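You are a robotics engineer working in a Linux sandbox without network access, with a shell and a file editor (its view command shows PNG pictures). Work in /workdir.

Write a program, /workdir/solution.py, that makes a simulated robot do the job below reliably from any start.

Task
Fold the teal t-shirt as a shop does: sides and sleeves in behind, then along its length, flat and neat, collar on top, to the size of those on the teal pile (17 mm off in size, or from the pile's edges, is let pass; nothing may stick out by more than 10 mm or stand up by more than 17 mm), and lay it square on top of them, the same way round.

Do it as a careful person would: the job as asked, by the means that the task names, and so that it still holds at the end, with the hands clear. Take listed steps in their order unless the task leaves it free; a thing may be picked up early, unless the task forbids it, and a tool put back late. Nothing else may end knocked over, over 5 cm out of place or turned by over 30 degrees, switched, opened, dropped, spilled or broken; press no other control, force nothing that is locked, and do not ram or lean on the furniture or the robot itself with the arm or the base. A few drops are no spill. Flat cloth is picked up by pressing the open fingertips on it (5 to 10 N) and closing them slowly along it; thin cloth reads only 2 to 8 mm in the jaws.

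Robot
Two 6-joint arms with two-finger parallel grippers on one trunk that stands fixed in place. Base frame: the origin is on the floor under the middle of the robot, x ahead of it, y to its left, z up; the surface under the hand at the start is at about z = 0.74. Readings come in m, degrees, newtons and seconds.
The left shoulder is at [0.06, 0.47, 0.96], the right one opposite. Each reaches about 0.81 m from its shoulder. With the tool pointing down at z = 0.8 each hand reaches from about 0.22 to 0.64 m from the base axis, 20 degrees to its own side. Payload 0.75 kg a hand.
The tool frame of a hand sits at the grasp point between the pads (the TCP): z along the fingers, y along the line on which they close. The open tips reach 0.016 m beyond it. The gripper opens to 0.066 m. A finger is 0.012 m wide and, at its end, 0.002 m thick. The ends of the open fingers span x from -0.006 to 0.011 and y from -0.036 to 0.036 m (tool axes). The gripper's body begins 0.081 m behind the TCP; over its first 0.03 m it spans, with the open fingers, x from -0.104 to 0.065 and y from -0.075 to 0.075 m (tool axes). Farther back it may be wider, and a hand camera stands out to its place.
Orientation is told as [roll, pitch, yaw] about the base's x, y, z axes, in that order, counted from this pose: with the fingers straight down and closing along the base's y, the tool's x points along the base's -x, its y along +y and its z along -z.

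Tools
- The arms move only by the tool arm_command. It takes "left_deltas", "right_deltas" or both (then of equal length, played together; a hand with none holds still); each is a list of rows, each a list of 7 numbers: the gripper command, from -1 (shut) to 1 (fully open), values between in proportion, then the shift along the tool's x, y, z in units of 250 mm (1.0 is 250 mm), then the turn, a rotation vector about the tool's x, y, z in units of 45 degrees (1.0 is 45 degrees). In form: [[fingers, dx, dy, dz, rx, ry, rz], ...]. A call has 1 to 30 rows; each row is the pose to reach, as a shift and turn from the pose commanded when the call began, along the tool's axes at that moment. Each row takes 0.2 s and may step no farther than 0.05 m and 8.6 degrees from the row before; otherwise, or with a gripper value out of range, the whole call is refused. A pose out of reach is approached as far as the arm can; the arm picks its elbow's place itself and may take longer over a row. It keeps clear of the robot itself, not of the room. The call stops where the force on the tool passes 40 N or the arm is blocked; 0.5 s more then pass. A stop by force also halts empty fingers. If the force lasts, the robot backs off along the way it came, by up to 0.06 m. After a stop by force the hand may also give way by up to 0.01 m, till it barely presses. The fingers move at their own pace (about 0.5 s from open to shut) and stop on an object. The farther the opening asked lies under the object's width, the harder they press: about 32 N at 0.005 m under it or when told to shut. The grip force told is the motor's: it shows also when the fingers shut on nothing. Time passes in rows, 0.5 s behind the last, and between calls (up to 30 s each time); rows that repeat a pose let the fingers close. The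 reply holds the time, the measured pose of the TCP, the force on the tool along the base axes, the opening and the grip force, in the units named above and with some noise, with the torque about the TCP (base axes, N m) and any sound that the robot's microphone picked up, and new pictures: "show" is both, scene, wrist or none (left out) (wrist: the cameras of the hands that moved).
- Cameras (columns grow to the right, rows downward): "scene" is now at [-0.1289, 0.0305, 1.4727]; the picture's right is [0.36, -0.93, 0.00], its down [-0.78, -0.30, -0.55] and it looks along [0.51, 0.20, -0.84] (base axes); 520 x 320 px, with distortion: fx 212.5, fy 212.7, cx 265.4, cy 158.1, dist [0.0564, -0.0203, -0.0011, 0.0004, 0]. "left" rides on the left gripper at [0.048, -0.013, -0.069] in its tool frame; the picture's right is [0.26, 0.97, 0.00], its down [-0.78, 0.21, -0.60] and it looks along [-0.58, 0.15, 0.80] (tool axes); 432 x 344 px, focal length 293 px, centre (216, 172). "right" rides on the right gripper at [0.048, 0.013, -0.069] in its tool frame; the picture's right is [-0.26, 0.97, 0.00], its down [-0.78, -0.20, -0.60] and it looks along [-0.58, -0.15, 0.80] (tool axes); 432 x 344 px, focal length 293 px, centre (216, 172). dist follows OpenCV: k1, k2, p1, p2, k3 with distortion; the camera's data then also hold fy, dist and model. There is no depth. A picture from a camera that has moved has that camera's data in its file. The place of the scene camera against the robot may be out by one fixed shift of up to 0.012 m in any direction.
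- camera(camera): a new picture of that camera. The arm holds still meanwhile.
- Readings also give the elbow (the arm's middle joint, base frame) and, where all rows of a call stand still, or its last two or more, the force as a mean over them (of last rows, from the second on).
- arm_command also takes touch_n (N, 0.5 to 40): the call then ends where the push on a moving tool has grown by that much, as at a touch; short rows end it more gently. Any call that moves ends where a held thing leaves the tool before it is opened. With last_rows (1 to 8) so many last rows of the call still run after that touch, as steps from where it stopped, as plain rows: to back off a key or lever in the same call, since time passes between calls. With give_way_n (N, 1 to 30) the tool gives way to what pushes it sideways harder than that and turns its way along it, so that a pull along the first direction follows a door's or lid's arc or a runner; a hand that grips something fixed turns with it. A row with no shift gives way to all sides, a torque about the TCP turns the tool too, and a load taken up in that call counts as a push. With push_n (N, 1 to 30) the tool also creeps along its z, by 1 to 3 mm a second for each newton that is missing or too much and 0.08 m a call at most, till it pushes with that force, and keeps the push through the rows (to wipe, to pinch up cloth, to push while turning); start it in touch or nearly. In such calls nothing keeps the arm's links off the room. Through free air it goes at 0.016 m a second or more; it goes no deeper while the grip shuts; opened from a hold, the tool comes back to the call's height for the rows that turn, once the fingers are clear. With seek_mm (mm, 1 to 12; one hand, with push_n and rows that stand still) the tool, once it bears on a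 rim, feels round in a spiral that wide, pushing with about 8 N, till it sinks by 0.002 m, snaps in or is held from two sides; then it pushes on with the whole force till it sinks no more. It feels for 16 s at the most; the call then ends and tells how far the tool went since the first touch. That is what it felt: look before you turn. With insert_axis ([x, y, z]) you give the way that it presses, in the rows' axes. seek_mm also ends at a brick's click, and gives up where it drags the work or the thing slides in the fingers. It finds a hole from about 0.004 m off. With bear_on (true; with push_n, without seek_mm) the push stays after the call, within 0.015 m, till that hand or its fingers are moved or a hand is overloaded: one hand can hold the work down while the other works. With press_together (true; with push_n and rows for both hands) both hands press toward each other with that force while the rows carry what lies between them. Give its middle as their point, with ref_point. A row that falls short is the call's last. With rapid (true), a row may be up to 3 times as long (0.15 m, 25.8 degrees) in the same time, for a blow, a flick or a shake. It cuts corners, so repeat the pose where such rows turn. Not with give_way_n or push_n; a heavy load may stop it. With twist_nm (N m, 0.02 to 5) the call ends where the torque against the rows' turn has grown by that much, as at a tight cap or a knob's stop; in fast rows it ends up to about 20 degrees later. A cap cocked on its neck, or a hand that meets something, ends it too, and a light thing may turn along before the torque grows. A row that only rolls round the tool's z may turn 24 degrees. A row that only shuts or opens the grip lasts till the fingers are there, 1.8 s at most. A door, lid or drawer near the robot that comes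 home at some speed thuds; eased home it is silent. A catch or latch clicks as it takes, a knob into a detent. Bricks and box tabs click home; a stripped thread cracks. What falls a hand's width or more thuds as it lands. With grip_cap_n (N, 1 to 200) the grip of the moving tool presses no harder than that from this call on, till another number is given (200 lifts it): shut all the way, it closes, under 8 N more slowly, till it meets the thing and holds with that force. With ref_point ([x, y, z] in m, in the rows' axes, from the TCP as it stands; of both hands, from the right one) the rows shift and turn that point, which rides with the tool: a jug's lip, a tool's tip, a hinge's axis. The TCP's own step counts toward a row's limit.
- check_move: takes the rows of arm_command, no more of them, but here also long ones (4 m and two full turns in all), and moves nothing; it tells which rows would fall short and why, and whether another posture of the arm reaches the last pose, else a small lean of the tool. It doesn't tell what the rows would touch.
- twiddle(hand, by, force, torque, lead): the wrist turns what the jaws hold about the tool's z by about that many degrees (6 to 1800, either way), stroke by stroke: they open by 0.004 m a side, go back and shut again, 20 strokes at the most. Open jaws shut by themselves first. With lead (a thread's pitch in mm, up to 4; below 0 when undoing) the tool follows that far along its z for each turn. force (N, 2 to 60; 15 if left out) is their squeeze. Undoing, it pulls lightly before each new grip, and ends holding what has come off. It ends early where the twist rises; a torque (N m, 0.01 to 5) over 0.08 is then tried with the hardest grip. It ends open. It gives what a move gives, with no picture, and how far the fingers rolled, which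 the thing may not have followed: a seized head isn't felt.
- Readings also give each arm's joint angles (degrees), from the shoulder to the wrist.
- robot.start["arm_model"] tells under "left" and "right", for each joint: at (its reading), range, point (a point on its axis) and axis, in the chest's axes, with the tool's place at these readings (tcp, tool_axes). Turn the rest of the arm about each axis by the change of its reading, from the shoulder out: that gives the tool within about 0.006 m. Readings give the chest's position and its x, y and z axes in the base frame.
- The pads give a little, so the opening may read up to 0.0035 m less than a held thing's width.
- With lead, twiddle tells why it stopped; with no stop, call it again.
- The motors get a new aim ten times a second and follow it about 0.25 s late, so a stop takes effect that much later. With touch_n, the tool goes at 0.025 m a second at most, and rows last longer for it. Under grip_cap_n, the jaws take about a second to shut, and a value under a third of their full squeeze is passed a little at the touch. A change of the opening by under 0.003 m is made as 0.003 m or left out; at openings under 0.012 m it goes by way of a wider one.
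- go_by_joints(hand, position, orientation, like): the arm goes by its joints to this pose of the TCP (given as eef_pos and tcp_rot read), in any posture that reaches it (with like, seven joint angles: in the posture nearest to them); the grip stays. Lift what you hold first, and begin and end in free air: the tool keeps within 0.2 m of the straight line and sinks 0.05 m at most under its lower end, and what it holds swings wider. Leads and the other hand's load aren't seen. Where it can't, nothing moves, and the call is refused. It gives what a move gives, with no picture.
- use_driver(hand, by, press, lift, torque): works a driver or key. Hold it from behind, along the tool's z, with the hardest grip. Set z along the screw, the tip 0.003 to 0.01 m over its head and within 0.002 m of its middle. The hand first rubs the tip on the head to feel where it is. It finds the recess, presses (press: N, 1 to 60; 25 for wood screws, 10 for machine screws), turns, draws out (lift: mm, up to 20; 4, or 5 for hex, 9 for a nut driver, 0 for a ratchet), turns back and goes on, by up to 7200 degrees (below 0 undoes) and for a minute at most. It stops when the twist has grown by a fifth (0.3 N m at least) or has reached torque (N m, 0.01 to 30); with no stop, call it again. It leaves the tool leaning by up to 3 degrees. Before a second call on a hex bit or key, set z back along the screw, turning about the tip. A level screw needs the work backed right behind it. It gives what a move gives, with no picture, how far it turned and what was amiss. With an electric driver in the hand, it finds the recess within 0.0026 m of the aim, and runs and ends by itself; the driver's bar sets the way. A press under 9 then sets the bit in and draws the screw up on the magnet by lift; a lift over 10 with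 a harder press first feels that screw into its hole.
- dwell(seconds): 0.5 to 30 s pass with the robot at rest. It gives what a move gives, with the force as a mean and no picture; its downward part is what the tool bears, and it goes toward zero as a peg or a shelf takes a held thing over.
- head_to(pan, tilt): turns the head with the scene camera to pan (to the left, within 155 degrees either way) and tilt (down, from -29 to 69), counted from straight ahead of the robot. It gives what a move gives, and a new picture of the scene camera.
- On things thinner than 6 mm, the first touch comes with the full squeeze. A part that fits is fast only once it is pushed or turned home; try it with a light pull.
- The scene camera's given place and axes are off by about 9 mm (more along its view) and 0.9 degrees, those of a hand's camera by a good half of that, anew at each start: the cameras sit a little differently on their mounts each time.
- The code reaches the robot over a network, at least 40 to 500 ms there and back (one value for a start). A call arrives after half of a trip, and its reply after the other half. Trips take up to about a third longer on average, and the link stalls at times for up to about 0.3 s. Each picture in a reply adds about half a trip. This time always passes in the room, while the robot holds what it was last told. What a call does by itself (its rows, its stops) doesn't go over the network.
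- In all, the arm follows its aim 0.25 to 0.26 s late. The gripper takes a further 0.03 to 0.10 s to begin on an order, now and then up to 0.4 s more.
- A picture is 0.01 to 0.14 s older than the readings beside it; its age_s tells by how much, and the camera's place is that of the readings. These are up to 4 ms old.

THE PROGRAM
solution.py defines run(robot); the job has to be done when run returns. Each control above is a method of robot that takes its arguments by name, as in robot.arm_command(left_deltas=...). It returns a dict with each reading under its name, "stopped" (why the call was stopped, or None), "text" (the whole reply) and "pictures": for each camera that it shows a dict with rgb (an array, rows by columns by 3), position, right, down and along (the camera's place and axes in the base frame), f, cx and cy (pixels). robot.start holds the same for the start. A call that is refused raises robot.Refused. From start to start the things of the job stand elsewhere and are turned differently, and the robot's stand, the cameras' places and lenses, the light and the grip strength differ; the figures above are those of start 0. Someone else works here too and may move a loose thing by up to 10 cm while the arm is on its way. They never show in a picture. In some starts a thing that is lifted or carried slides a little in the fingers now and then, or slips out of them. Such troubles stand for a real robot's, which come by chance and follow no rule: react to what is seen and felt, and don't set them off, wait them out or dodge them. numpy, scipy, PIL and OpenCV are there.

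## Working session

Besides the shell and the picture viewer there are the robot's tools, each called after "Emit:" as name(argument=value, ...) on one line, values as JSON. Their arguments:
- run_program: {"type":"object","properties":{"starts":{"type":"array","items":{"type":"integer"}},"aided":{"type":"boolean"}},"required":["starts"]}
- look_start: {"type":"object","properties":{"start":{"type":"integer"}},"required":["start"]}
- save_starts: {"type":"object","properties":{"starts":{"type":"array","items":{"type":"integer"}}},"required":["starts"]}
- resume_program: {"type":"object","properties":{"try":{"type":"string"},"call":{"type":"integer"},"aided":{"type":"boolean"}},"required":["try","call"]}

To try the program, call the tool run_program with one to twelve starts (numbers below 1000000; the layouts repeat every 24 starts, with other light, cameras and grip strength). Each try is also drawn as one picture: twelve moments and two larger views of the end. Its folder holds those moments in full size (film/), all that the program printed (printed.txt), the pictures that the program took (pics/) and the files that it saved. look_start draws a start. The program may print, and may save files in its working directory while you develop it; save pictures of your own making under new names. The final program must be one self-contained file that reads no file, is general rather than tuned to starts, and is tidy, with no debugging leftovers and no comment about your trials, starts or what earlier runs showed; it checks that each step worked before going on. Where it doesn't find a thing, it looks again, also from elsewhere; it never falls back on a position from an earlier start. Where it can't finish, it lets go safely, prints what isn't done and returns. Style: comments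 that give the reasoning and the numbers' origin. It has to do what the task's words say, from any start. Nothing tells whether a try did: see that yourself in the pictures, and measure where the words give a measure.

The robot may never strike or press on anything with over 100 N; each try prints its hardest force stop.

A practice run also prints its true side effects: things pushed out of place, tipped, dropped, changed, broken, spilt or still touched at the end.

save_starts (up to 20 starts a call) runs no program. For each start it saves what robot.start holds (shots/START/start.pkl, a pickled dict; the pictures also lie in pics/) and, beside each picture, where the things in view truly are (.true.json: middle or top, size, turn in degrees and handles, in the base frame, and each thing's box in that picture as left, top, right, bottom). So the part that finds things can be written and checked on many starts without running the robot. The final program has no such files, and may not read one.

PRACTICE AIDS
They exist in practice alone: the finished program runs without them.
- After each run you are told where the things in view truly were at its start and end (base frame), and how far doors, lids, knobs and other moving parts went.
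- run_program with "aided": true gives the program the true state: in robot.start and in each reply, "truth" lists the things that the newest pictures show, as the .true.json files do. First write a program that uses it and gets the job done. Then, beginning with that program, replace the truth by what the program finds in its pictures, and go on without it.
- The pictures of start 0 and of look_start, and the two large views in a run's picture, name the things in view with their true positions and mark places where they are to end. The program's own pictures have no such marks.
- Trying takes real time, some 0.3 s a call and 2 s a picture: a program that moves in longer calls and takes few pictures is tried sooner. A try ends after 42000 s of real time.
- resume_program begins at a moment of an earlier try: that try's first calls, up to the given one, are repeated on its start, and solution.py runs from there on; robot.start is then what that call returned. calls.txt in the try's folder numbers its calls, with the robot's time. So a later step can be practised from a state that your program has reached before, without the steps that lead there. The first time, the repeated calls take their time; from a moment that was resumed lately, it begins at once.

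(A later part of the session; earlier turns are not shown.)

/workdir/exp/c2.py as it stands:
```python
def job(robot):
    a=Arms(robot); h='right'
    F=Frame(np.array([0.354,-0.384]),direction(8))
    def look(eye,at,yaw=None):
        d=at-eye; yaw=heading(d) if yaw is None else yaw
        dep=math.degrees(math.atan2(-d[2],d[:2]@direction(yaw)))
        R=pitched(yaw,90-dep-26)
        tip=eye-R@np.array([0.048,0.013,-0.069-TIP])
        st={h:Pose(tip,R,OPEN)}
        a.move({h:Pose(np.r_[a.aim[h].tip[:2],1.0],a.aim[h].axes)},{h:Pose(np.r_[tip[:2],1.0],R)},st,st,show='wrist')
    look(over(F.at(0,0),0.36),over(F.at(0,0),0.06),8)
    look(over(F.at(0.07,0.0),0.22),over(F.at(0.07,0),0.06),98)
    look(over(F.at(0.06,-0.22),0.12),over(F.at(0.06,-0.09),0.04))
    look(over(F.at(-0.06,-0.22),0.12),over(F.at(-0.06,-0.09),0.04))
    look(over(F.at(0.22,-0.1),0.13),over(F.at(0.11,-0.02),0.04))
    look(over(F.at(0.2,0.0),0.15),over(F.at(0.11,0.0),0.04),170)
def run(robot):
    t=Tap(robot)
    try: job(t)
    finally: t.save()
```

Emit:
run_program(starts=[313,314,315,316,317,320,322,323,327,328,329,331], aided=true)

```text
start 313: the program ran to its end; ended at 319 s after 115 calls; force stops 0; side effects: none; picture: runs/096_start313/film.png
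truly, at the start (base frame, m): teal t-shirt middle [0.398, 0.022, 0.768], its own corners (two of the hem, then the upper outer ends) [[0.335, 0.039, 0.742], [0.365, -0.048, 0.742], [0.395, -0.075, 0.741], [0.353, 0.104, 0.741]], the middle of its top edge [0.498, 0.003, 0.742], 21% lying open
truly, at the end (base frame, m): teal t-shirt middle [0.478, -0.486, 0.815], its own corners (two of the hem, then the upper outer ends) [[0.574, -0.441, 0.811], [0.578, -0.515, 0.807], [0.502, -0.441, 0.83], [0.513, -0.549, 0.811]], the middle of its top edge [0.587, -0.469, 0.804], 25% lying open; folded teal t-shirt middle [0.502, -0.489, 0.792], turned -88.0 degrees; folded teal t-shirt middle [0.51, -0.496, 0.771], turned -87.0 degrees; folded teal t-shirt middle [0.514, -0.492, 0.75], turned -89.0 degrees
Stopped, since the shirt does not lie square on the pile. Not done: laying the shirt square on the pile.

start 314: the program ran to its end; ended at 460 s after 155 calls; force stops 1, the hardest at 40 N; side effects: none; picture: runs/096_start314/film.png
truly, at the start (base frame, m): teal t-shirt middle [0.386, -0.03, 0.768], its own corners (two of the hem, then the upper outer ends) [[0.321, -0.022, 0.742], [0.363, -0.104, 0.742], [0.397, -0.125, 0.741], [0.329, 0.045, 0.741]], the middle of its top edge [0.487, -0.034, 0.742], 20% lying open; folded teal t-shirt middle [0.357, -0.592, 0.792], turned -117.0 degrees; folded teal t-shirt middle [0.356, -0.596, 0.771], turned -116.0 degrees; folded teal t-shirt middle [0.363, -0.593, 0.75], turned -119.0 degrees
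truly, at the end (base frame, m): teal t-shirt middle [0.348, -0.582, 0.816], its own corners (two of the hem, then the upper outer ends) [[0.441, -0.592, 0.805], [0.422, -0.631, 0.806], [0.42, -0.558, 0.83], [0.325, -0.639, 0.814]], the middle of its top edge [0.456, -0.62, 0.804], 25% lying open; folded teal t-shirt middle [0.365, -0.595, 0.792], turned -117.0 degrees; folded teal t-shirt middle [0.365, -0.602, 0.771], turned -116.0 degrees; folded teal t-shirt middle [0.373, -0.599, 0.75], turned -118.0 degrees
Done: the shirt lies folded on the pile.

start 315: the program ran to its end; ended at 417 s after 126 calls; force stops 0; side effects: none; picture: runs/096_start315/film.png
truly, at the start (base frame, m): teal t-shirt middle [0.446, -0.095, 0.768], its own corners (two of the hem, then the upper outer ends) [[0.388, -0.065, 0.742], [0.399, -0.156, 0.742], [0.423, -0.189, 0.741], [0.419, -0.006, 0.741]], the middle of its top edge [0.54, -0.135, 0.742], 21% lying open
truly, at the end (base frame, m): teal t-shirt middle [0.427, -0.527, 0.815], its own corners (two of the hem, then the upper outer ends) [[0.513, -0.467, 0.804], [0.51, -0.529, 0.809], [0.438, -0.478, 0.825], [0.461, -0.584, 0.814]], the middle of its top edge [0.531, -0.489, 0.804], 26% lying open; folded teal t-shirt middle [0.433, -0.524, 0.792], turned -71.0 degrees; folded teal t-shirt middle [0.441, -0.531, 0.771], turned -70.0 degrees; folded teal t-shirt middle [0.444, -0.523, 0.75], turned -71.0 degrees
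Done: the shirt lies folded on the pile.

start 316: the program ran to its end; ended at 501 s after 145 calls; force stops 0; side effects: none; picture: runs/096_start316/film.png
truly, at the start (base frame, m): teal t-shirt middle [0.535, -0.14, 0.768], its own corners (two of the hem, then the upper outer ends) [[0.474, -0.116, 0.742], [0.494, -0.206, 0.742], [0.521, -0.236, 0.741], [0.499, -0.054, 0.741]], the middle of its top edge [0.632, -0.17, 0.742], 20% lying open; folded teal t-shirt middle [0.541, -0.53, 0.792], turned -78.0 degrees; folded teal t-shirt middle [0.547, -0.531, 0.771], turned -77.0 degrees; folded teal t-shirt middle [0.551, -0.524, 0.75], turned -79.0 degrees
truly, at the end (base frame, m): teal t-shirt middle [0.542, -0.527, 0.815], its own corners (two of the hem, then the upper outer ends) [[0.642, -0.485, 0.809], [0.631, -0.566, 0.814], [0.572, -0.473, 0.827], [0.536, -0.526, 0.807]], the middle of its top edge [0.657, -0.529, 0.804], 27% lying open; folded teal t-shirt middle [0.55, -0.524, 0.792], turned -90.0 degrees; folded teal t-shirt middle [0.557, -0.525, 0.771], turned -87.0 degrees
Done: the shirt lies folded on the pile.

start 317: the program ran to its end; ended at 376 s after 127 calls; force stops 0; side effects: none; picture: runs/096_start317/film.png
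truly, at the start (base frame, m): teal t-shirt middle [0.4, -0.067, 0.768], its own corners (two of the hem, then the upper outer ends) [[0.336, -0.052, 0.742], [0.368, -0.138, 0.742], [0.4, -0.164, 0.741], [0.352, 0.013, 0.741]], the middle of its top edge [0.5, -0.083, 0.742], 20% lying open; folded teal t-shirt middle [0.392, -0.641, 0.792], turned -77.0 degrees; folded teal t-shirt middle [0.398, -0.644, 0.771], turned -75.0 degrees; folded teal t-shirt middle [0.402, -0.635, 0.75], turned -78.0 degrees
truly, at the end (base frame, m): teal t-shirt middle [0.392, -0.653, 0.815], its own corners (two of the hem, then the upper outer ends) [[0.484, -0.607, 0.807], [0.489, -0.662, 0.812], [0.426, -0.597, 0.828], [0.44, -0.703, 0.813]], the middle of its top edge [0.496, -0.643, 0.804], 25% lying open; folded teal t-shirt middle [0.397, -0.646, 0.792], turned -73.0 degrees; folded teal t-shirt middle [0.405, -0.653, 0.771], turned -71.0 degrees; folded teal t-shirt middle [0.407, -0.646, 0.75], turned -72.0 degrees
Done: the shirt lies folded on the pile.

start 320: the program ran to its end; ended at 414 s after 151 calls; force stops 0; side effects: none; picture: runs/096_start320/film.png
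truly, at the start (base frame, m): teal t-shirt middle [0.381, -0.036, 0.768], its own corners (two of the hem, then the upper outer ends) [[0.33, 0.005, 0.742], [0.321, -0.086, 0.742], [0.338, -0.123, 0.741], [0.373, 0.057, 0.741]], the middle of its top edge [0.464, -0.095, 0.742], 20% lying open
truly, at the end (base frame, m): teal t-shirt middle [0.313, -0.498, 0.814], its own corners (two of the hem, then the upper outer ends) [[0.397, -0.409, 0.804], [0.406, -0.53, 0.81], [0.345, -0.45, 0.827], [0.325, -0.507, 0.807]], the middle of its top edge [0.424, -0.468, 0.804], 29% lying open; folded teal t-shirt middle [0.326, -0.502, 0.792], turned -77.0 degrees; folded teal t-shirt middle [0.334, -0.504, 0.771], turned -74.0 degrees; folded teal t-shirt middle [0.338, -0.494, 0.75], turned -75.0 degrees
Done: the shirt lies folded on the pile.

start 322: the program ran to its end; ended at 316 s after 110 calls; force stops 0; side effects: none; picture: runs/096_start322/film.png
truly, at the start (base frame, m): teal t-shirt middle [0.392, 0.057, 0.768], its own corners (two of the hem, then the upper outer ends) [[0.333, 0.086, 0.742], [0.345, -0.005, 0.742], [0.37, -0.037, 0.741], [0.364, 0.146, 0.741]], the middle of its top edge [0.486, 0.019, 0.742], 20% lying open; folded teal t-shirt middle [0.401, -0.422, 0.792], turned -119.0 degrees; folded teal t-shirt middle [0.398, -0.426, 0.771], turned -118.0 degrees; folded teal t-shirt middle [0.406, -0.424, 0.75], turned -121.0 degrees
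truly, at the end (base frame, m): teal t-shirt middle [0.379, -0.41, 0.814], its own corners (two of the hem, then the upper outer ends) [[0.484, -0.43, 0.807], [0.421, -0.529, 0.808], [0.447, -0.392, 0.82], [0.377, -0.468, 0.814]], the middle of its top edge [0.461, -0.48, 0.804], 27% lying open; folded teal t-shirt middle [0.379, -0.412, 0.792], turned -123.0 degrees; folded teal t-shirt middle [0.377, -0.415, 0.771], turned -122.0 degrees; folded teal t-shirt middle [0.383, -0.414, 0.75], turned -124.0 degrees
Done: the shirt lies folded on the pile.

start 323: the program ran to its end; ended at 315 s after 106 calls; force stops 2, the hardest at 56 N; side effects: none; picture: runs/096_start323/film.png
truly, at the start (base frame, m): teal t-shirt middle [0.446, 0.076, 0.768], its own corners (two of the hem, then the upper outer ends) [[0.381, 0.069, 0.742], [0.44, -0.001, 0.742], [0.478, -0.015, 0.741], [0.375, 0.136, 0.741]], the middle of its top edge [0.546, 0.094, 0.742], 20% lying open; folded teal t-shirt middle [0.354, -0.384, 0.792], turned -82.0 degrees; folded teal t-shirt middle [0.36, -0.385, 0.771], turned -81.0 degrees; folded teal t-shirt middle [0.365, -0.379, 0.75], turned -84.0 degrees
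truly, at the end (base frame, m): teal t-shirt middle [0.393, 0.059, 0.753], its own corners (two of the hem, then the upper outer ends) [[0.412, 0.288, 0.752], [0.438, 0.22, 0.755], [0.481, -0.047, 0.746], [0.513, 0.009, 0.744]], the middle of its top edge [0.32, -0.133, 0.768], 37% lying open; folded teal t-shirt middle [0.354, -0.384, 0.792], turned -82.0 degrees; folded teal t-shirt middle [0.36, -0.385, 0.771], turned -81.0 degrees; folded teal t-shirt middle [0.365, -0.379, 0.75], turned -84.0 degrees
Stopped, since it found no way there; nothing moved. Not done: folding the first side in, folding the second side in, folding the shirt along its length, turning the folded shirt, fetching the pile, laying the shirt square on the pile.

start 327: the program ran to its end; ended at 293 s after 80 calls; force stops 0; side effects: none; picture: runs/096_start327/film.png
truly, at the start (base frame, m): teal t-shirt middle [0.474, -0.141, 0.768], its own corners (two of the hem, then the upper outer ends) [[0.409, -0.13, 0.742], [0.448, -0.214, 0.742], [0.481, -0.237, 0.741], [0.42, -0.064, 0.741]], the middle of its top edge [0.575, -0.15, 0.742], 21% lying open
truly, at the end (base frame, m): teal t-shirt middle [0.404, 0.069, 0.749], its own corners (two of the hem, then the upper outer ends) [[0.446, 0.296, 0.741], [0.548, 0.11, 0.742], [0.321, -0.132, 0.748], [0.536, 0.019, 0.748]], the middle of its top edge [0.311, -0.074, 0.743], 40% lying open
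Stopped, since the shirt does not come to lie flat. Not done: folding the first side in, folding the second side in, folding the shirt along its length, turning the folded shirt, fetching the pile, laying the shirt square on the pile.

start 328: the program ran to its end; ended at 374 s after 125 calls; force stops 0; side effects: none; picture: runs/096_start328/film.png
truly, at the start (base frame, m): teal t-shirt middle [0.433, -0.032, 0.768], its own corners (two of the hem, then the upper outer ends) [[0.368, -0.02, 0.742], [0.405, -0.104, 0.742], [0.438, -0.128, 0.741], [0.381, 0.046, 0.741]], the middle of its top edge [0.534, -0.042, 0.742], 20% lying open
truly, at the end (base frame, m): teal t-shirt middle [0.474, -0.551, 0.815], its own corners (two of the hem, then the upper outer ends) [[0.565, -0.583, 0.805], [0.534, -0.611, 0.81], [0.539, -0.518, 0.823], [0.468, -0.624, 0.813]], the middle of its top edge [0.57, -0.6, 0.804], 25% lying open; folded teal t-shirt middle [0.48, -0.559, 0.792], turned -120.0 degrees; folded teal t-shirt middle [0.479, -0.568, 0.771], turned -119.0 degrees; folded teal t-shirt middle [0.486, -0.565, 0.75], turned -120.0 degrees
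Done: the shirt lies folded on the pile.

start 329: the program ran to its end; ended at 376 s after 129 calls; force stops 1, the hardest at 40 N; side effects: none; picture: runs/096_start329/film.png
truly, at the start (base frame, m): teal t-shirt middle [0.455, -0.091, 0.768], its own corners (two of the hem, then the upper outer ends) [[0.392, -0.074, 0.742], [0.422, -0.161, 0.742], [0.452, -0.187, 0.741], [0.41, -0.009, 0.741]], the middle of its top edge [0.555, -0.11, 0.742], 20% lying open
truly, at the end (base frame, m): teal t-shirt middle [0.49, -0.579, 0.814], its own corners (two of the hem, then the upper outer ends) [[0.596, -0.505, 0.806], [0.574, -0.666, 0.805], [0.543, -0.549, 0.818], [0.531, -0.632, 0.811]], the middle of its top edge [0.6, -0.594, 0.804], 29% lying open; folded teal t-shirt middle [0.494, -0.577, 0.792], turned -89.0 degrees; folded teal t-shirt middle [0.502, -0.584, 0.771], turned -88.0 degrees; folded teal t-shirt middle [0.506, -0.579, 0.75], turned -89.0 degrees
Stopped, since the shirt does not lie square on the pile. Not done: laying the shirt square on the pile.

start 331: the program ran to its end; ended at 324 s after 113 calls; force stops 0; side effects: none; picture: runs/096_start331/film.png
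truly, at the start (base frame, m): teal t-shirt middle [0.407, 0.089, 0.768], its own corners (two of the hem, then the upper outer ends) [[0.342, 0.094, 0.742], [0.388, 0.014, 0.742], [0.423, -0.006, 0.741], [0.348, 0.161, 0.741]], the middle of its top edge [0.509, 0.089, 0.742], 20% lying open; folded teal t-shirt middle [0.428, -0.391, 0.792], turned -73.0 degrees; folded teal t-shirt middle [0.434, -0.396, 0.771], turned -72.0 degrees; folded teal t-shirt middle [0.438, -0.386, 0.75], turned -74.0 degrees
truly, at the end (base frame, m): teal t-shirt middle [0.436, -0.398, 0.814], its own corners (two of the hem, then the upper outer ends) [[0.54, -0.31, 0.805], [0.533, -0.436, 0.809], [0.455, -0.348, 0.826], [0.467, -0.451, 0.813]], the middle of its top edge [0.549, -0.403, 0.804], 27% lying open; folded teal t-shirt middle [0.443, -0.398, 0.792], turned -82.0 degrees; folded teal t-shirt middle [0.449, -0.397, 0.771], turned -81.0 degrees; folded teal t-shirt middle [0.454, -0.393, 0.75], turned -81.0 degrees
Done: the shirt lies folded on the pile.
```

```bash
cd /workdir; python3 tools/y7.py 096 last | grep -v "top -"; python3 tools/c4.py 096 | head -10;  python3 tools/c3.py 096 | head -11 | cut -c1-900; grep "MISHAP\|half_folded" runs/096*/log.txt | cut -c1-150; grep "stopped" runs/096*/log.txt | cut -c1-260
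```

```text
096 313 104 top 38 size [232 187] mid [-15   6] over 17 print [-5.  3.  6.] L [-16 -12 -11  -5   0   3   4  -2 -42] R [-13 -12 -11  -9  -8  -7  -8  -7 -44]
096 314 144 top 40 size [228 185] mid [-15   4] over 15 print [-6. -2.  9.] L [-17 -13 -12  -6  -2   1   1 -10 -44] R [-13 -11 -10  -8  -6  -6  -6  -6 -45]
096 315 116 top 34 size [226 182] mid [-2 -4] over 0 print [11.  3. -2.] L [ -9  -8  -8 -10 -10 -10 -11 -11 -23] R [-15 -11 -10  -9  -5  -1   0   0 -35]
096 316 135 top 34 size [233 186] mid [ 1 -9] over 7 print [ 13. -14.   0.] L [-19 -23 -27 -30 -35 -34 -11 -13 -22] R [ -5  -2  -2   3   4   6   7   2 -23]
096 317 113 top 32 size [234 187] mid [-2 -9] over 8 print [ 6. -8. -6.] L [-14  -9 -11 -12 -11 -10 -11 -11 -26] R [-13  -9  -7  -2   3   6   7   6 -10]
096 320 141 top 32 size [233 204] mid [-3  5] over 13 print [5. 4. 0.] L [ 3  5  4  7 10 12 12 11 -3] R [ -5  -6  -5  -3   0   2   2   1 -21]
096 322 100 top 36 size [234 199] mid [ 4 -2] over 8 print [11. -7. -4.] L [-4 -1 -1 -4 -4 -4 -3  1 -8] R [-13  -9  -7  -3   1   5   8   6  -3]
096 328 112 top 35 size [225 180] mid [-4 -2] over 2 print [12.  5.  2.] L [-11  -7 -10  -8  -7  -7  -7 -10 -22] R [-14  -8  -7  -6  -4  -3  -3  -2 -29]
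096 329 114 top 38 size [244 216] mid [ 1 -5] over 19 print [17. 11.  5.] L [-7  2  0 -2  0  5  8  8 -2] R [-10  -5   0   7  12  17  19  14 -12]
096 331 101 top 31 size [242 193] mid [-1 -3] over 8 print [  8. -13.  -7.] L [-10 -10  -6  -8 -11  -7  -4  -1  -9] R [-16 -12 -12 -10  -4   2   4   3 -13]
096_start313 new=1 span=110 inL=34 inR=29 dL=22 dR=26 gL=7.6 gR=7.5 w=173 hn0=0 hf0=7 n0=7 hn1=47 hf1=-29 n1=20 hnx=2 hfx=1 cn=-33 cf=-18 tries=2
096_start314 new=1 span=116 inL=37 inR=19 dL=17 dR=27 gL=7.1 gR=8.2 w=172 hn0=17 hf0=-3 n0=7 hn1=40 hf1=-9 n1=25 hnx=-7 hfx=-2 cn=-33 cf=-9 tries=2
096_start315 new=1 span=122 inL=30 inR=23 dL=21 dR=27 gL=7.5 gR=7.5 w=175 hn0=21 hf0=-18 n0=13 hn1=30 hf1=-28 n1=10 hnx=-9 hfx=3 cn=-14 cf=2 tries=1
096_start316 new=1 span=131 inL=23 inR=30 dL=34 dR=35 gL=6.9 gR=7.1 w=184 hn0=27 hf0=-22 n0=-6 hn1=44 hf1=-40 n1=-2 hnx=-9 hfx=13 cn=-13 cf=-7 tries=1
096_start317 new=1 span=117 inL=36 inR=29 dL=21 dR=21 gL=7.0 gR=6.5 w=183 hn0=13 hf0=-3 n0=-14 hn1=16 hf1=-36 n1=-22 hnx=-12 hfx=-11 cn=-33 cf=-0 tries=2
096_start320 new=1 span=144 inL=38 inR=13 dL=4 dR=26 gL=6.5 gR=6.5 w=193 hn0=22 hf0=-34 n0=-5 hn1=73 hf1=-44 n1=15 hnx=-9 hfx=6 cn=-18 cf=-11 tries=1
096_start322 new=1 span=118 inL=36 inR=23 dL=15 dR=19 gL=7.0 gR=6.7 w=177 hn0=18 hf0=-7 n0=-10 hn1=42 hf1=-71 n1=-11 hnx=-11 hfx=4 cn=-27 cf=-10 tries=1
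096_start328 new=1 span=121 inL=31 inR=18 dL=13 dR=23 gL=7.1 gR=6.7 w=170 hn0=-1 hf0=15 n0=6 hn1=23 hf1=-16 n1=13 hnx=-1 hfx=-1 cn=-13 cf=-6 tries=1
096_start329 new=1 span=127 inL=35 inR=22 dL=18 dR=33 gL=6.5 gR=7.6 w=183 hn0=24 hf0=-57 n0=1 hn1=69 hf1=-87 n1=-11 hnx=-12 hfx=30 cn=-47 cf=-8 tries=1
096_start331 new=1 span=114 inL=25 inR=34 dL=14 dR=25 gL=6.4 gR=8.4 w=172 hn0=14 hf0=-10 n0=5 hn1=75 hf1=-45 n1=-15 hnx=-9 hfx=0 cn=-15 cf=2 tries=2
096_start313 delta=-2 dcorner=-1 npre=2 n0=11 n1=21 endturn=-1 endlat=0 endalong=-66 pileerr_a=-0 pileerr_c=-3 goff=-2 gin=-24 gin2=12 crease_turn=5 crease_lat=-8 crease_al=-116 collar_lat=30 neck_al=85 ln=227 gL=76 gR=75 new=1
096_start314 delta=-5 dcorner=-1 npre=1 n0=11 n1=26 endturn=-0 endlat=1 endalong=-67 pileerr_a=-1 pileerr_c=-1 goff=-9 gin=-22 gin2=11 crease_turn=5 crease_lat=-6 crease_al=-114 collar_lat=5 neck_al=91 ln=228 gL=71 gR=82 new=1
096_start315 delta=-3 dcorner=-2 npre=7 n0=10 n1=10 endturn=-1 endlat=2 endalong=-65 pileerr_a=1 pileerr_c=-1 goff=-4 gin=-24 gin2=16 crease_turn=-3 crease_lat=6 crease_al=-106 collar_lat=-11 neck_al=100 ln=217 gL=75 gR=75 new=1
096_start316 delta=-0 dcorner=2 npre=-10 n0=-9 n1=4 endturn=-1 endlat=-1 endalong=-60 pileerr_a=8 pileerr_c=-3 goff=3 gin=-35 gin2=16 crease_turn=-1 crease_lat=-8 crease_al=-101 collar_lat=-10 neck_al=105 ln=228 gL=69 gR=71 new=1
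096_start317 delta=0 dcorner=2 npre=-10 n0=-5 n1=-12 endturn=-2 endlat=-4 endalong=-64 pileerr_a=2 pileerr_c=-6 goff=-4 gin=-21 gin2=13 crease_turn=-4 crease_lat=2 crease_al=-103 collar_lat=-10 neck_al=92 ln=227 gL=70 gR=65 new=1
096_start320 delta=-9 dcorner=-3 npre=-21 n0=-13 n1=6 endturn=0 endlat=7 endalong=-69 pileerr_a=-2 pileerr_c=4 goff=-12 gin=-15 gin2=15 crease_turn=-0 crease_lat=2 crease_al=-104 collar_lat=5 neck_al=103 ln=222 gL=65 gR=65 new=1
096_start322 delta=-2 dcorner=0 npre=-10 n0=3 n1=-8 endturn=-2 endlat=3 endalong=-67 pileerr_a=-1 pileerr_c=1 goff=-6 gin=-17 gin2=15 crease_turn=-0 crease_lat=2 crease_al=-98 collar_lat=-4 neck_al=105 ln=219 gL=70 gR=67 new=1
096_start328 delta=-5 dcorner=-3 npre=-3 n0=9 n1=11 endturn=0 endlat=2 endalong=-67 pileerr_a=1 pileerr_c=-0 goff=-6 gin=-18 gin2=13 crease_turn=-0 crease_lat=2 crease_al=-104 collar_lat=5 neck_al=99 ln=222 gL=71 gR=67 new=1
096_start329 delta=-7 dcorner=-3 npre=-13 n0=-13 n1=-14 endturn=1 endlat=0 endalong=-64 pileerr_a=3 pileerr_c=-2 goff=-7 gin=-25 gin2=15 crease_turn=-4 crease_lat=8 crease_al=-99 collar_lat=-5 neck_al=103 ln=226 gL=65 gR=76 new=1
096_start331 delta=-6 dcorner=-1 npre=-18 n0=-15 n1=-23 endturn=1 endlat=4 endalong=-65 pileerr_a=2 pileerr_c=-3 goff=4 gin=-19 gin2=12 crease_turn=-5 crease_lat=2 crease_al=-102 collar_lat=3 neck_al=102 ln=220 gL=64 gR=84 new=1
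{'delta': (np.float64(-3.9), np.float64(2.7)), 'dcorner': (np.float64(-0.9), np.float64(1.8)), 'npre': (np.float64(-7.6), np.float64(8.5)), 'n0': (np.float64(-1.2), np.float64(10.3)), 'n1': (np.float64(2.2), np.float64(15.0)), 'endturn': (np.float64(-0.4), np.float64(1.1)), 'endlat': (np.float64(1.5), np.float64(2.8)), 'endalong': (np.float64(-65.5), np.float64(2.3)), 'pileerr_a': (np.float64(1.2), np.float64(2.7)), 'pileerr_c': (np.float64(-1.4), np.float64(2.7)), 'goff': (np.float64(-4.3), np.float64(4.9)), 'gin': (np.float64(-22.1), np.float64(5.2)), 'gin2': (np.float64(13.9), np.float64(1.9)), 'crease_turn': (np.float64(-0.9), np.float64(3.4)), 'crease_lat': (np.float64(0.2), np.float64(5.4)), 'crease_al': (np.float64(-104.6), np.float64(5.9)), 'collar_lat': (np.float64(0.6), np.float64(11.6)), 'neck_al': (np.float64(98.3), np.float64(6.4)), 'ln': (np.float64(223.6), np.float64(3.9))
runs/096_start313/log.txt:  > half_folded -> True
runs/096_start313/log.txt:MISHAP lay_on_pile the shirt does not lie square on the pile
runs/096_start314/log.txt:  > half_folded -> False
runs/096_start314/log.txt:  > half_folded -> False
runs/096_start314/log.txt:  > half_folded -> True
runs/096_start315/log.txt:  > half_folded -> True
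runs/096_start316/log.txt:  > half_folded -> False
runs/096_start316/log.txt:  > half_folded -> False
runs/096_start316/log.txt:  > half_folded -> True
runs/096_start317/log.txt:  > half_folded -> True
runs/096_start320/log.txt:  > half_folded -> True
runs/096_start320/log.txt:MISHAP pinch the cloth does not come into the fingers
runs/096_start322/log.txt:  > half_folded -> True
runs/096_start323/log.txt:MISHAP carry the cloth slipped out of the fingers
runs/096_start323/log.txt:MISHAP carry the cloth slipped out of the fingers
runs/096_start323/log.txt:MISHAP pinch a corner cannot be reached
runs/096_start323/log.txt:MISHAP pinch a corner cannot be reached
runs/096_start323/log.txt:MISHAP pinch a corner cannot be reached
runs/096_start323/log.txt:MISHAP pinch a corner cannot be reached
runs/096_start323/log.txt:MISHAP pinch a corner cannot be reached
runs/096_start323/log.txt:MISHAP spread the hands hold more than the sleeves
runs/096_start323/log.txt:MISHAP pinch a corner is not where it was seen
runs/096_start323/log.txt:MISHAP spread the hands hold more than the sleeves
runs/096_start323/log.txt:MISHAP spread the hands hold more than the sleeves
runs/096_start323/log.txt:MISHAP spread the hands hold more than the sleeves
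runs/096_start323/log.txt:MISHAP spread the hands hold more than the sleeves
runs/096_start323/log.txt:MISHAP spread the hands hold more than the sleeves
runs/096_start323/log.txt:MISHAP pinch a corner cannot be reached
runs/096_start327/log.txt:MISHAP spread the hands hold more than the sleeves
runs/096_start327/log.txt:MISHAP spread the hands hold more than the sleeves
runs/096_start327/log.txt:MISHAP pinch_open_side the shirt did not come open
runs/096_start327/log.txt:MISHAP pinch_open_side the shirt did not come open
runs/096_start327/log.txt:MISHAP pinch_open_side the shirt did not come open
runs/096_start327/log.txt:MISHAP pinch_open_side the shirt did not come open
runs/096_start327/log.txt:MISHAP pinch_open_side the shirt did not come open
runs/096_start327/log.txt:MISHAP pinch_open_side the shirt did not come open
runs/096_start327/log.txt:MISHAP pinch a corner cannot be reached
runs/096_start327/log.txt:MISHAP pinch a corner cannot be reached
runs/096_start327/log.txt:MISHAP pinch_open_side the shirt did not come open
runs/096_start327/log.txt:MISHAP pinch_open_side the shirt did not come open
runs/096_start327/log.txt:MISHAP fold_first_side the shirt does not come to lie flat
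runs/096_start328/log.txt:  > half_folded -> True
runs/096_start329/log.txt:  > half_folded -> True
runs/096_start329/log.txt:MISHAP lay_on_pile the shirt does not lie square on the pile
runs/096_start331/log.txt:  > half_folded -> True
runs/096_start313/log.txt:[78] lay_on_pile.attempt.turn_onto_pile.pinch! both t=221.5 real=1140 stopped in row 7 (right hand): the held thing left the tool; the commanded pose is now the measured one 
runs/096_start314/log.txt:[90] fetch_pile.drag_pile.slide.press.glide! right t=266.6 real=1808 stopped in row 6 (right hand): the force on the tool passed its limit at 40 N (the readings are from after the stop); the commanded pose is now the measured one 
runs/096_start314/log.txt:[118] lay_on_pile.attempt.turn_onto_pile.pinch! both t=354.8 real=2124 stopped in row 7 (left hand): the held thing left the tool; the commanded pose is now the measured one 
runs/096_start317/log.txt:[87] lay_on_pile.attempt.turn_onto_pile.pinch! both t=265.6 real=1372 stopped in row 7 (left hand): the held thing left the tool; the commanded pose is now the measured one 
runs/096_start323/log.txt:[13] fold_first_side.attempt.spread.carry both t=33.3 real=220 stopped in row 11 (right hand): the held thing left the tool; the commanded pose is now the measured one 
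runs/096_start323/log.txt:[20] fold_first_side.attempt.spread.carry both t=58.0 real=507 stopped in row 11 (right hand): the held thing left the tool; the commanded pose is now the measured one 
runs/096_start323/log.txt:[23] fold_first_side.attempt.spread.pinch both t=69.8 real=607 stopped in row 14 (left hand): the arm was blocked (arm near the other arm); the commanded pose is now the measured one 
runs/096_start323/log.txt:[29] fold_first_side.attempt.spread.pinch both t=90.6 real=676 stopped in row 14 (right hand): the force on the tool passed its limit at 56 N (the readings are from after the stop) (hand on the other arm); the commanded pose is now th
runs/096_start323/log.txt:[35] fold_first_side.attempt.spread.pinch both t=111.0 real=746 stopped in row 14 (right hand): the force on the tool passed its limit at 53 N (the readings are from after the stop) (hand on the other arm); the commanded pose is now t
runs/096_start327/log.txt:[66] fold_first_side.attempt.pinch_open_side.pinch both t=233.0 real=1888 stopped in row 15 (left hand): the arm was blocked (arm near the other arm); the commanded pose is now the measured one ['left hand out of reach, approached as 
runs/096_start329/log.txt:[12] fold_first_side.attempt.spread.pinch! both t=26.2 real=68 stopped in row 7 (right hand): the held thing left the tool; the commanded pose is now the measured one 
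runs/096_start329/log.txt:[67] fetch_pile.drag_pile.slide.press.glide! right t=187.4 real=1043 stopped in row 6 (right hand): the force on the tool passed its limit at 40 N (the readings are from after the stop); the commanded pose is now the measured one 
runs/096_start331/log.txt:[75] lay_on_pile.attempt.turn_onto_pile.pinch! both t=219.4 real=1216 stopped in row 7 (left hand): the held thing left the tool; the commanded pose is now the measured one 
```

View /tmp/a.png

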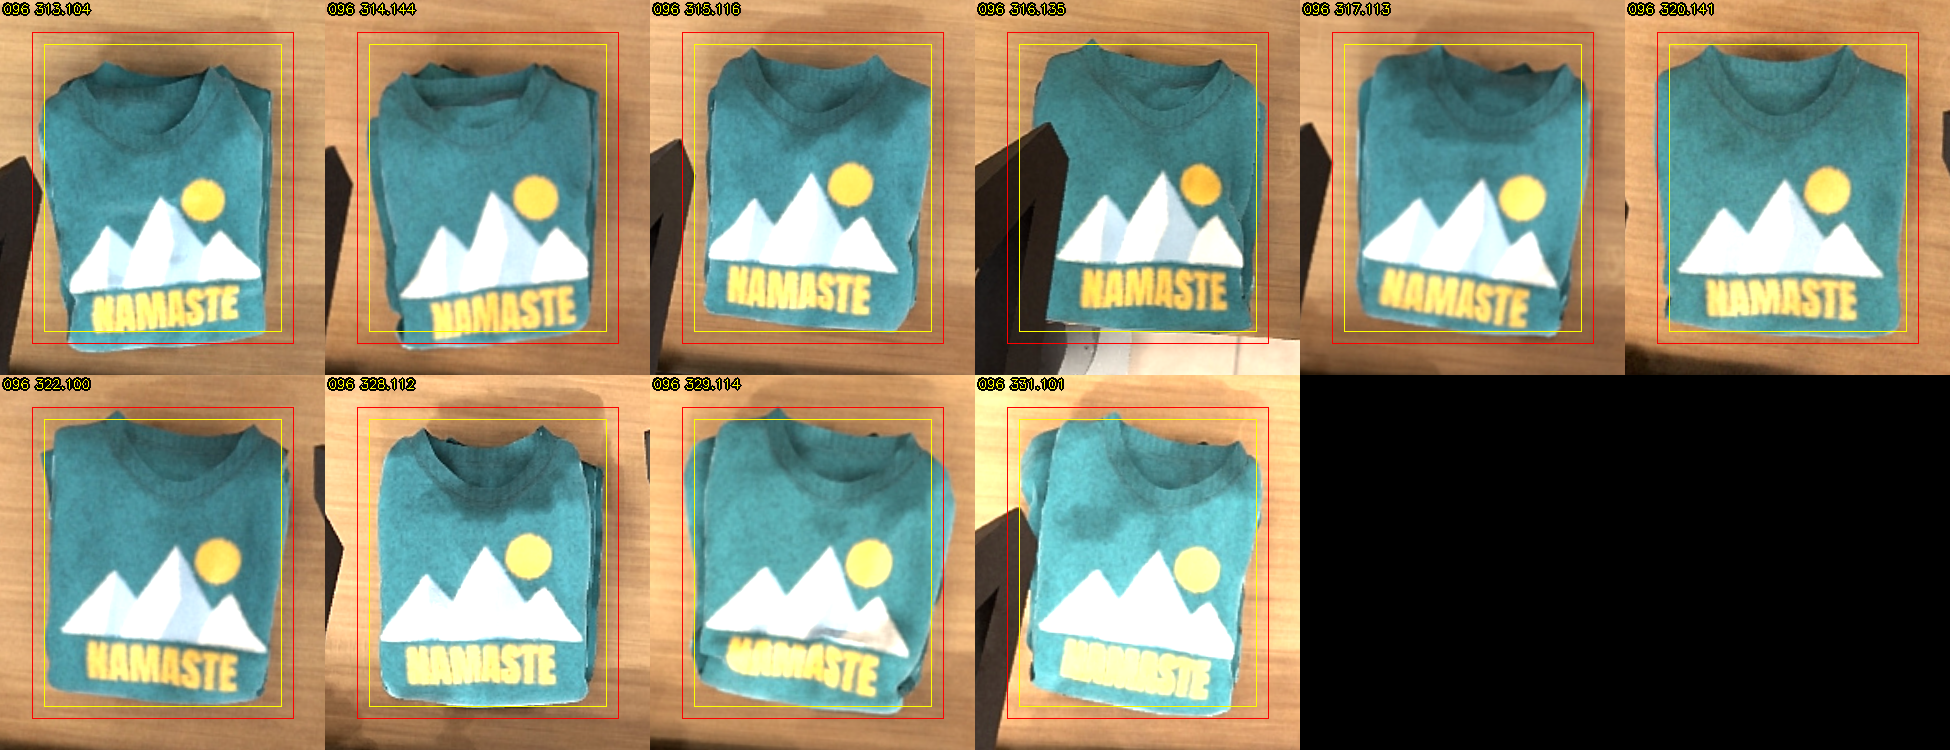

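```bash
cd /workdir && ls && wc -l src/*.py && cat src/a_base.py
```

```text
__pycache__
build.sh
exp
log.txt
pics
runs
shots
solution.py
src
src_old44
src_old62
src_old64
src_old65
src_old68
src_old69
src_old70
src_old73
src_old84
src_old86
src_old87
src_old88
src_old89
src_old95
start0
tools
v
  220 src/a_base.py
  174 src/b_vision.py
  874 src/c_job.py
  122 src/z_dev.py
 1390 total
"""Folds the teal t-shirt as a shop does and lays it square on the teal pile.

The heap is shaken out by its sleeves and laid crosswise on its face, collar to the left. Both sides are
folded onto its back, then the hem half over them. Lifted by its crease, the folded shirt turns over
onto the pile, collar on top. That takes both hands, and the left one does not reach the pile where it
stands, so the pile is slid to the middle of the table for it and pushed back afterward.

Lengths are in metres and angles in degrees, in the base frame; heights count from the table.
"""
import math
import re
from collections import namedtuple

import cv2
import numpy as np
from scipy.optimize import least_squares
from scipy.spatial.transform import Rotation
from scipy.stats import siegelslopes

HANDS = ('left', 'right')
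SIDE = {'left': 1, 'right': -1}
SHOULDER = {hand: np.array([0.06, 0.47 * SIDE[hand], 0.96]) for hand in HANDS}
TABLE = 0.74
TIP = 0.016          # the fingertips reach this far beyond the TCP
WRIST = 0.2 + TIP    # from the wrist to the fingertips
OPEN = 0.066
AHEAD = np.array([1.0, 0.0])
UP = np.array([0.0, 0.0, 1.0])

# Where a hand is to be: its fingertips, its tool axes and its opening (None keeps it).
Pose = namedtuple('Pose', 'tip axes gap', defaults=[None])


class Trouble(Exception):
    """A step did not work."""


# ---------------------------------------------------------------- geometry

def unit(v):
    return v / np.linalg.norm(v)


def heading(v):
    return math.degrees(math.atan2(v[1], v[0]))


def direction(degrees):
    return np.array([math.cos(math.radians(degrees)), math.sin(math.radians(degrees))])


def left_of(v):
    return np.array([-v[1], v[0]])


def wrap(degrees):
    return (degrees + 180) % 360 - 180


def over(xy, height):
    """The point at this height over the table."""
    return np.array([xy[0], xy[1], TABLE + height])


def tool_axes(roll_pitch_yaw):
    return Rotation.from_euler('xyz', roll_pitch_yaw, degrees=True).as_matrix() @ np.diag([-1.0, 1.0, -1.0])


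def leaned(axes, toward, degrees):
    """The same tool with its wrist leaning toward a level direction."""
    return Rotation.from_rotvec(np.append(left_of(toward), 0) * math.radians(degrees)).as_matrix() @ axes


def pitched(yaw, degrees=0.0):
    """Fingers pointing down and this far ahead; the two fingertips stay level."""
    return leaned(tool_axes([0, 0, yaw]), -direction(yaw), degrees)


def bearing(hand, point):
    return heading(np.asarray(point)[:2] - SHOULDER[hand][:2])


def posture(hand, tip, axes):
    """The span from shoulder to wrist (m), the shoulder's dip, the wrist's bend and the last joint's twist.

    From the arm model: the upper arm is 0.306 m long and cranked by 11.3 degrees, and the forearm is 0.3 m long.
    """
    wrist = tip - WRIST * axes[:, 2] - SHOULDER[hand]
    span = np.linalg.norm(wrist)
    dip = math.acos(wrist[2] / span) - math.acos(min(1.0, (0.3058 ** 2 + span ** 2 - 0.3 ** 2) / (2 * 0.3058 * span)))
    forearm = unit(wrist - 0.3058 * np.append(math.sin(dip) * unit(wrist[:2]), math.cos(dip)))
    hinge = np.cross(forearm, axes[:, 2])
    return (span, math.degrees(dip) - 11.3, math.degrees(math.acos(np.clip(forearm @ axes[:, 2], -1, 1))),
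            math.degrees(math.atan2(hinge @ axes[:, 0], hinge @ axes[:, 1])))


def twist(hand, pose):
    return posture(hand, pose.tip, pose.axes)[3]


def slack(hand, tip, axes):
    """How far a pose is inside the arm's reach (m; a degree at a joint counts as a millimetre).

    The shoulder dips by 70 degrees and the wrist bends by 126; 3 degrees of each are kept in hand.
    """
    span, dip, bend, _ = posture(hand, tip, axes)
    return min(0.6 - span, 0.001 * (67 - dip), 0.001 * (123 - bend))


def reaching(hand, tip, axes, least=0.0, gap=None):
    """The pose with the least lean toward the hand's shoulder that is within reach."""
    tip = np.asarray(tip, float)
    back = -direction(bearing(hand, tip))
    # Of the poses that reach, max takes the first.
    return max((Pose(tip, leaned(axes, back, lean), gap) for lean in np.arange(least, 80, 2.0)),
               key=lambda pose: min(slack(hand, tip, pose.axes), 0.004))


def raised(station, rise):
    """The poses of a station, {hand: Pose}, this much higher."""
    return {hand: reaching(hand, pose.tip + rise * UP, pose.axes, gap=pose.gap) for hand, pose in station.items()}


def pressing(hand, tip, yaw, pitch, toward, roll):
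    """Tool axes, rolled toward a direction, that reach by pitching more, which keeps the fingertips level."""
    sign = 1 if abs(wrap(bearing(hand, tip) - yaw)) <= 90 else -1
    # Pressing aims some 15 mm beyond the table; of the pitches that reach there, max takes the first.
    return max((leaned(pitched(yaw, tried), toward, roll) for tried in np.arange(pitch, 52 * sign, 2.0 * sign)),
               key=lambda axes: min(slack(hand, tip + 0.015 * axes[:, 2], axes), 0.001))


# ---------------------------------------------------------------- motion

class Arms:
    """Moves the hands along lines between poses and keeps the newest readings."""

    def __init__(self, robot):
        self.robot = robot
        self.reading = robot.start
        self.aim = {hand: self.pose(hand)._replace(gap=OPEN) for hand in HANDS}

    def pose(self, hand):
        axes = tool_axes(self.reading[hand + '_tcp_rot'])
        return Pose(np.array(self.reading[hand + '_eef_pos']) + TIP * axes[:, 2], axes)

    def tip(self, hand):
        return self.pose(hand).tip

    def gap(self, hand):
        return self.reading[hand + '_finger_gap']

    def holds(self, hand):
        """Shut on nothing the jaws read 0; a mere edge of cloth reads 0.5 mm, a big wad still under 20 mm."""
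        return 0.0002 < self.gap(hand) < 0.02

    def move(self, *stations, step=0.048, turn=8.4, **options):
        """Goes through the stations, each {hand: Pose}, by at most step (m) and turn (degrees) a row."""
        hands = list(stations[0])
        rows = {hand: [self.aim[hand]] for hand in hands}
        for station in stations:
            legs = {hand: self._leg(hand, rows[hand][-1], station[hand]) for hand in hands}
            count = max(1, *(math.ceil(max(length / step, angle / turn)) for length, angle, _ in legs.values()))
            for hand in hands:
                rows[hand] += [legs[hand][2](i / count) for i in range(1, count + 1)]
        show = options.pop('show', 'none')
        total = len(rows[hands[0]]) - 1
        # A call takes 30 rows; the fast turns of free moves are kept under half a turn a call.
        most = 30 if 'push_n' in options else 21
        for first in range(0, total, most):
            last = min(first + most, total)
            deltas = {hand + '_deltas': [self._row(rows[hand][first], pose) for pose in rows[hand][first + 1:last + 1]]
                      for hand in hands}
            self.reading = self.robot.arm_command(**deltas, **options, show=show if last == total else 'none')
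            shortfall = {hand: float(metres) for hand, metres in
                         re.findall(r'(left|right) hand out of reach.*?short by ([\d.]+) m', self.reading['text'])}
            # Falling short by no more than the arms sag anyway does no harm, but at the robot's body a call ends.
            cut_short = (self.reading['stopped'] or "robot's body" in self.reading['text']
                         or max(shortfall.values(), default=0) > 0.02)
            for hand in hands:
                self.aim[hand] = rows[hand][last]
                if cut_short or shortfall.get(hand, 0) > 0.008 or 'push_n' in options:
                    # Such a call ends elsewhere than its rows say, and the next one counts from there.
                    self.aim[hand] = self.pose(hand)._replace(gap=self.aim[hand].gap)
            if cut_short:
                return False
        return True

    def free(self, hand, pose):
        """Gets a hand that was stopped back to a pose in free air: up and open first, then by its joints."""
        stuck = self.pose(hand)
        self.move({hand: Pose(stuck.tip - 0.03 * stuck.axes[:, 2] + 0.08 * UP, stuck.axes, OPEN)})
        angles = Rotation.from_matrix(pose.axes @ np.diag([-1.0, 1.0, -1.0])).as_euler('xyz', degrees=True)
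        self.reading = self.robot.go_by_joints(hand=hand, position=(pose.tip - TIP * pose.axes[:, 2]).tolist(),
                                               orientation=angles.tolist(), like=[0, 0, 0, 90, 0, 60, 0])
        self.aim[hand] = pose
        if self.reading['stopped']:
            raise Trouble('a hand is stuck')

    @staticmethod
    def _leg(hand, start, end):
        """Length, turn and course of the straight way of the TCP between two poses."""
        begin = start.tip - TIP * start.axes[:, 2]
        shift = end.tip - TIP * end.axes[:, 2] - begin
        spin = Rotation.from_matrix(start.axes.T @ end.axes).as_rotvec()
        turn = twist(hand, start) - twist(hand, end) + bearing(hand, end.tip) - bearing(hand, start.tip)
        if np.sign(turn) * math.degrees((start.axes @ spin)[2]) < -120:
            spin *= 1 - 2 * math.pi / np.linalg.norm(spin)      # the short way round would pass the joint's end
        opening = 0.0 if end.gap is None else end.gap - start.gap

        def at(share):
            axes = start.axes @ Rotation.from_rotvec(spin * share).as_matrix()
            return Pose(begin + shift * share + TIP * axes[:, 2], axes, start.gap + opening * share)
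        return np.linalg.norm(shift), math.degrees(np.linalg.norm(spin)), at

    @staticmethod
    def _row(origin, pose):
        shift = origin.axes.T @ (pose.tip - origin.tip - TIP * (pose.axes - origin.axes)[:, 2])
        spin = Rotation.from_matrix(origin.axes.T @ pose.axes).as_rotvec(degrees=True)
        return [float(v) for v in (np.clip(2 * pose.gap / OPEN - 1, -1, 1), *(shift / 0.25), *(spin / 45))]
```

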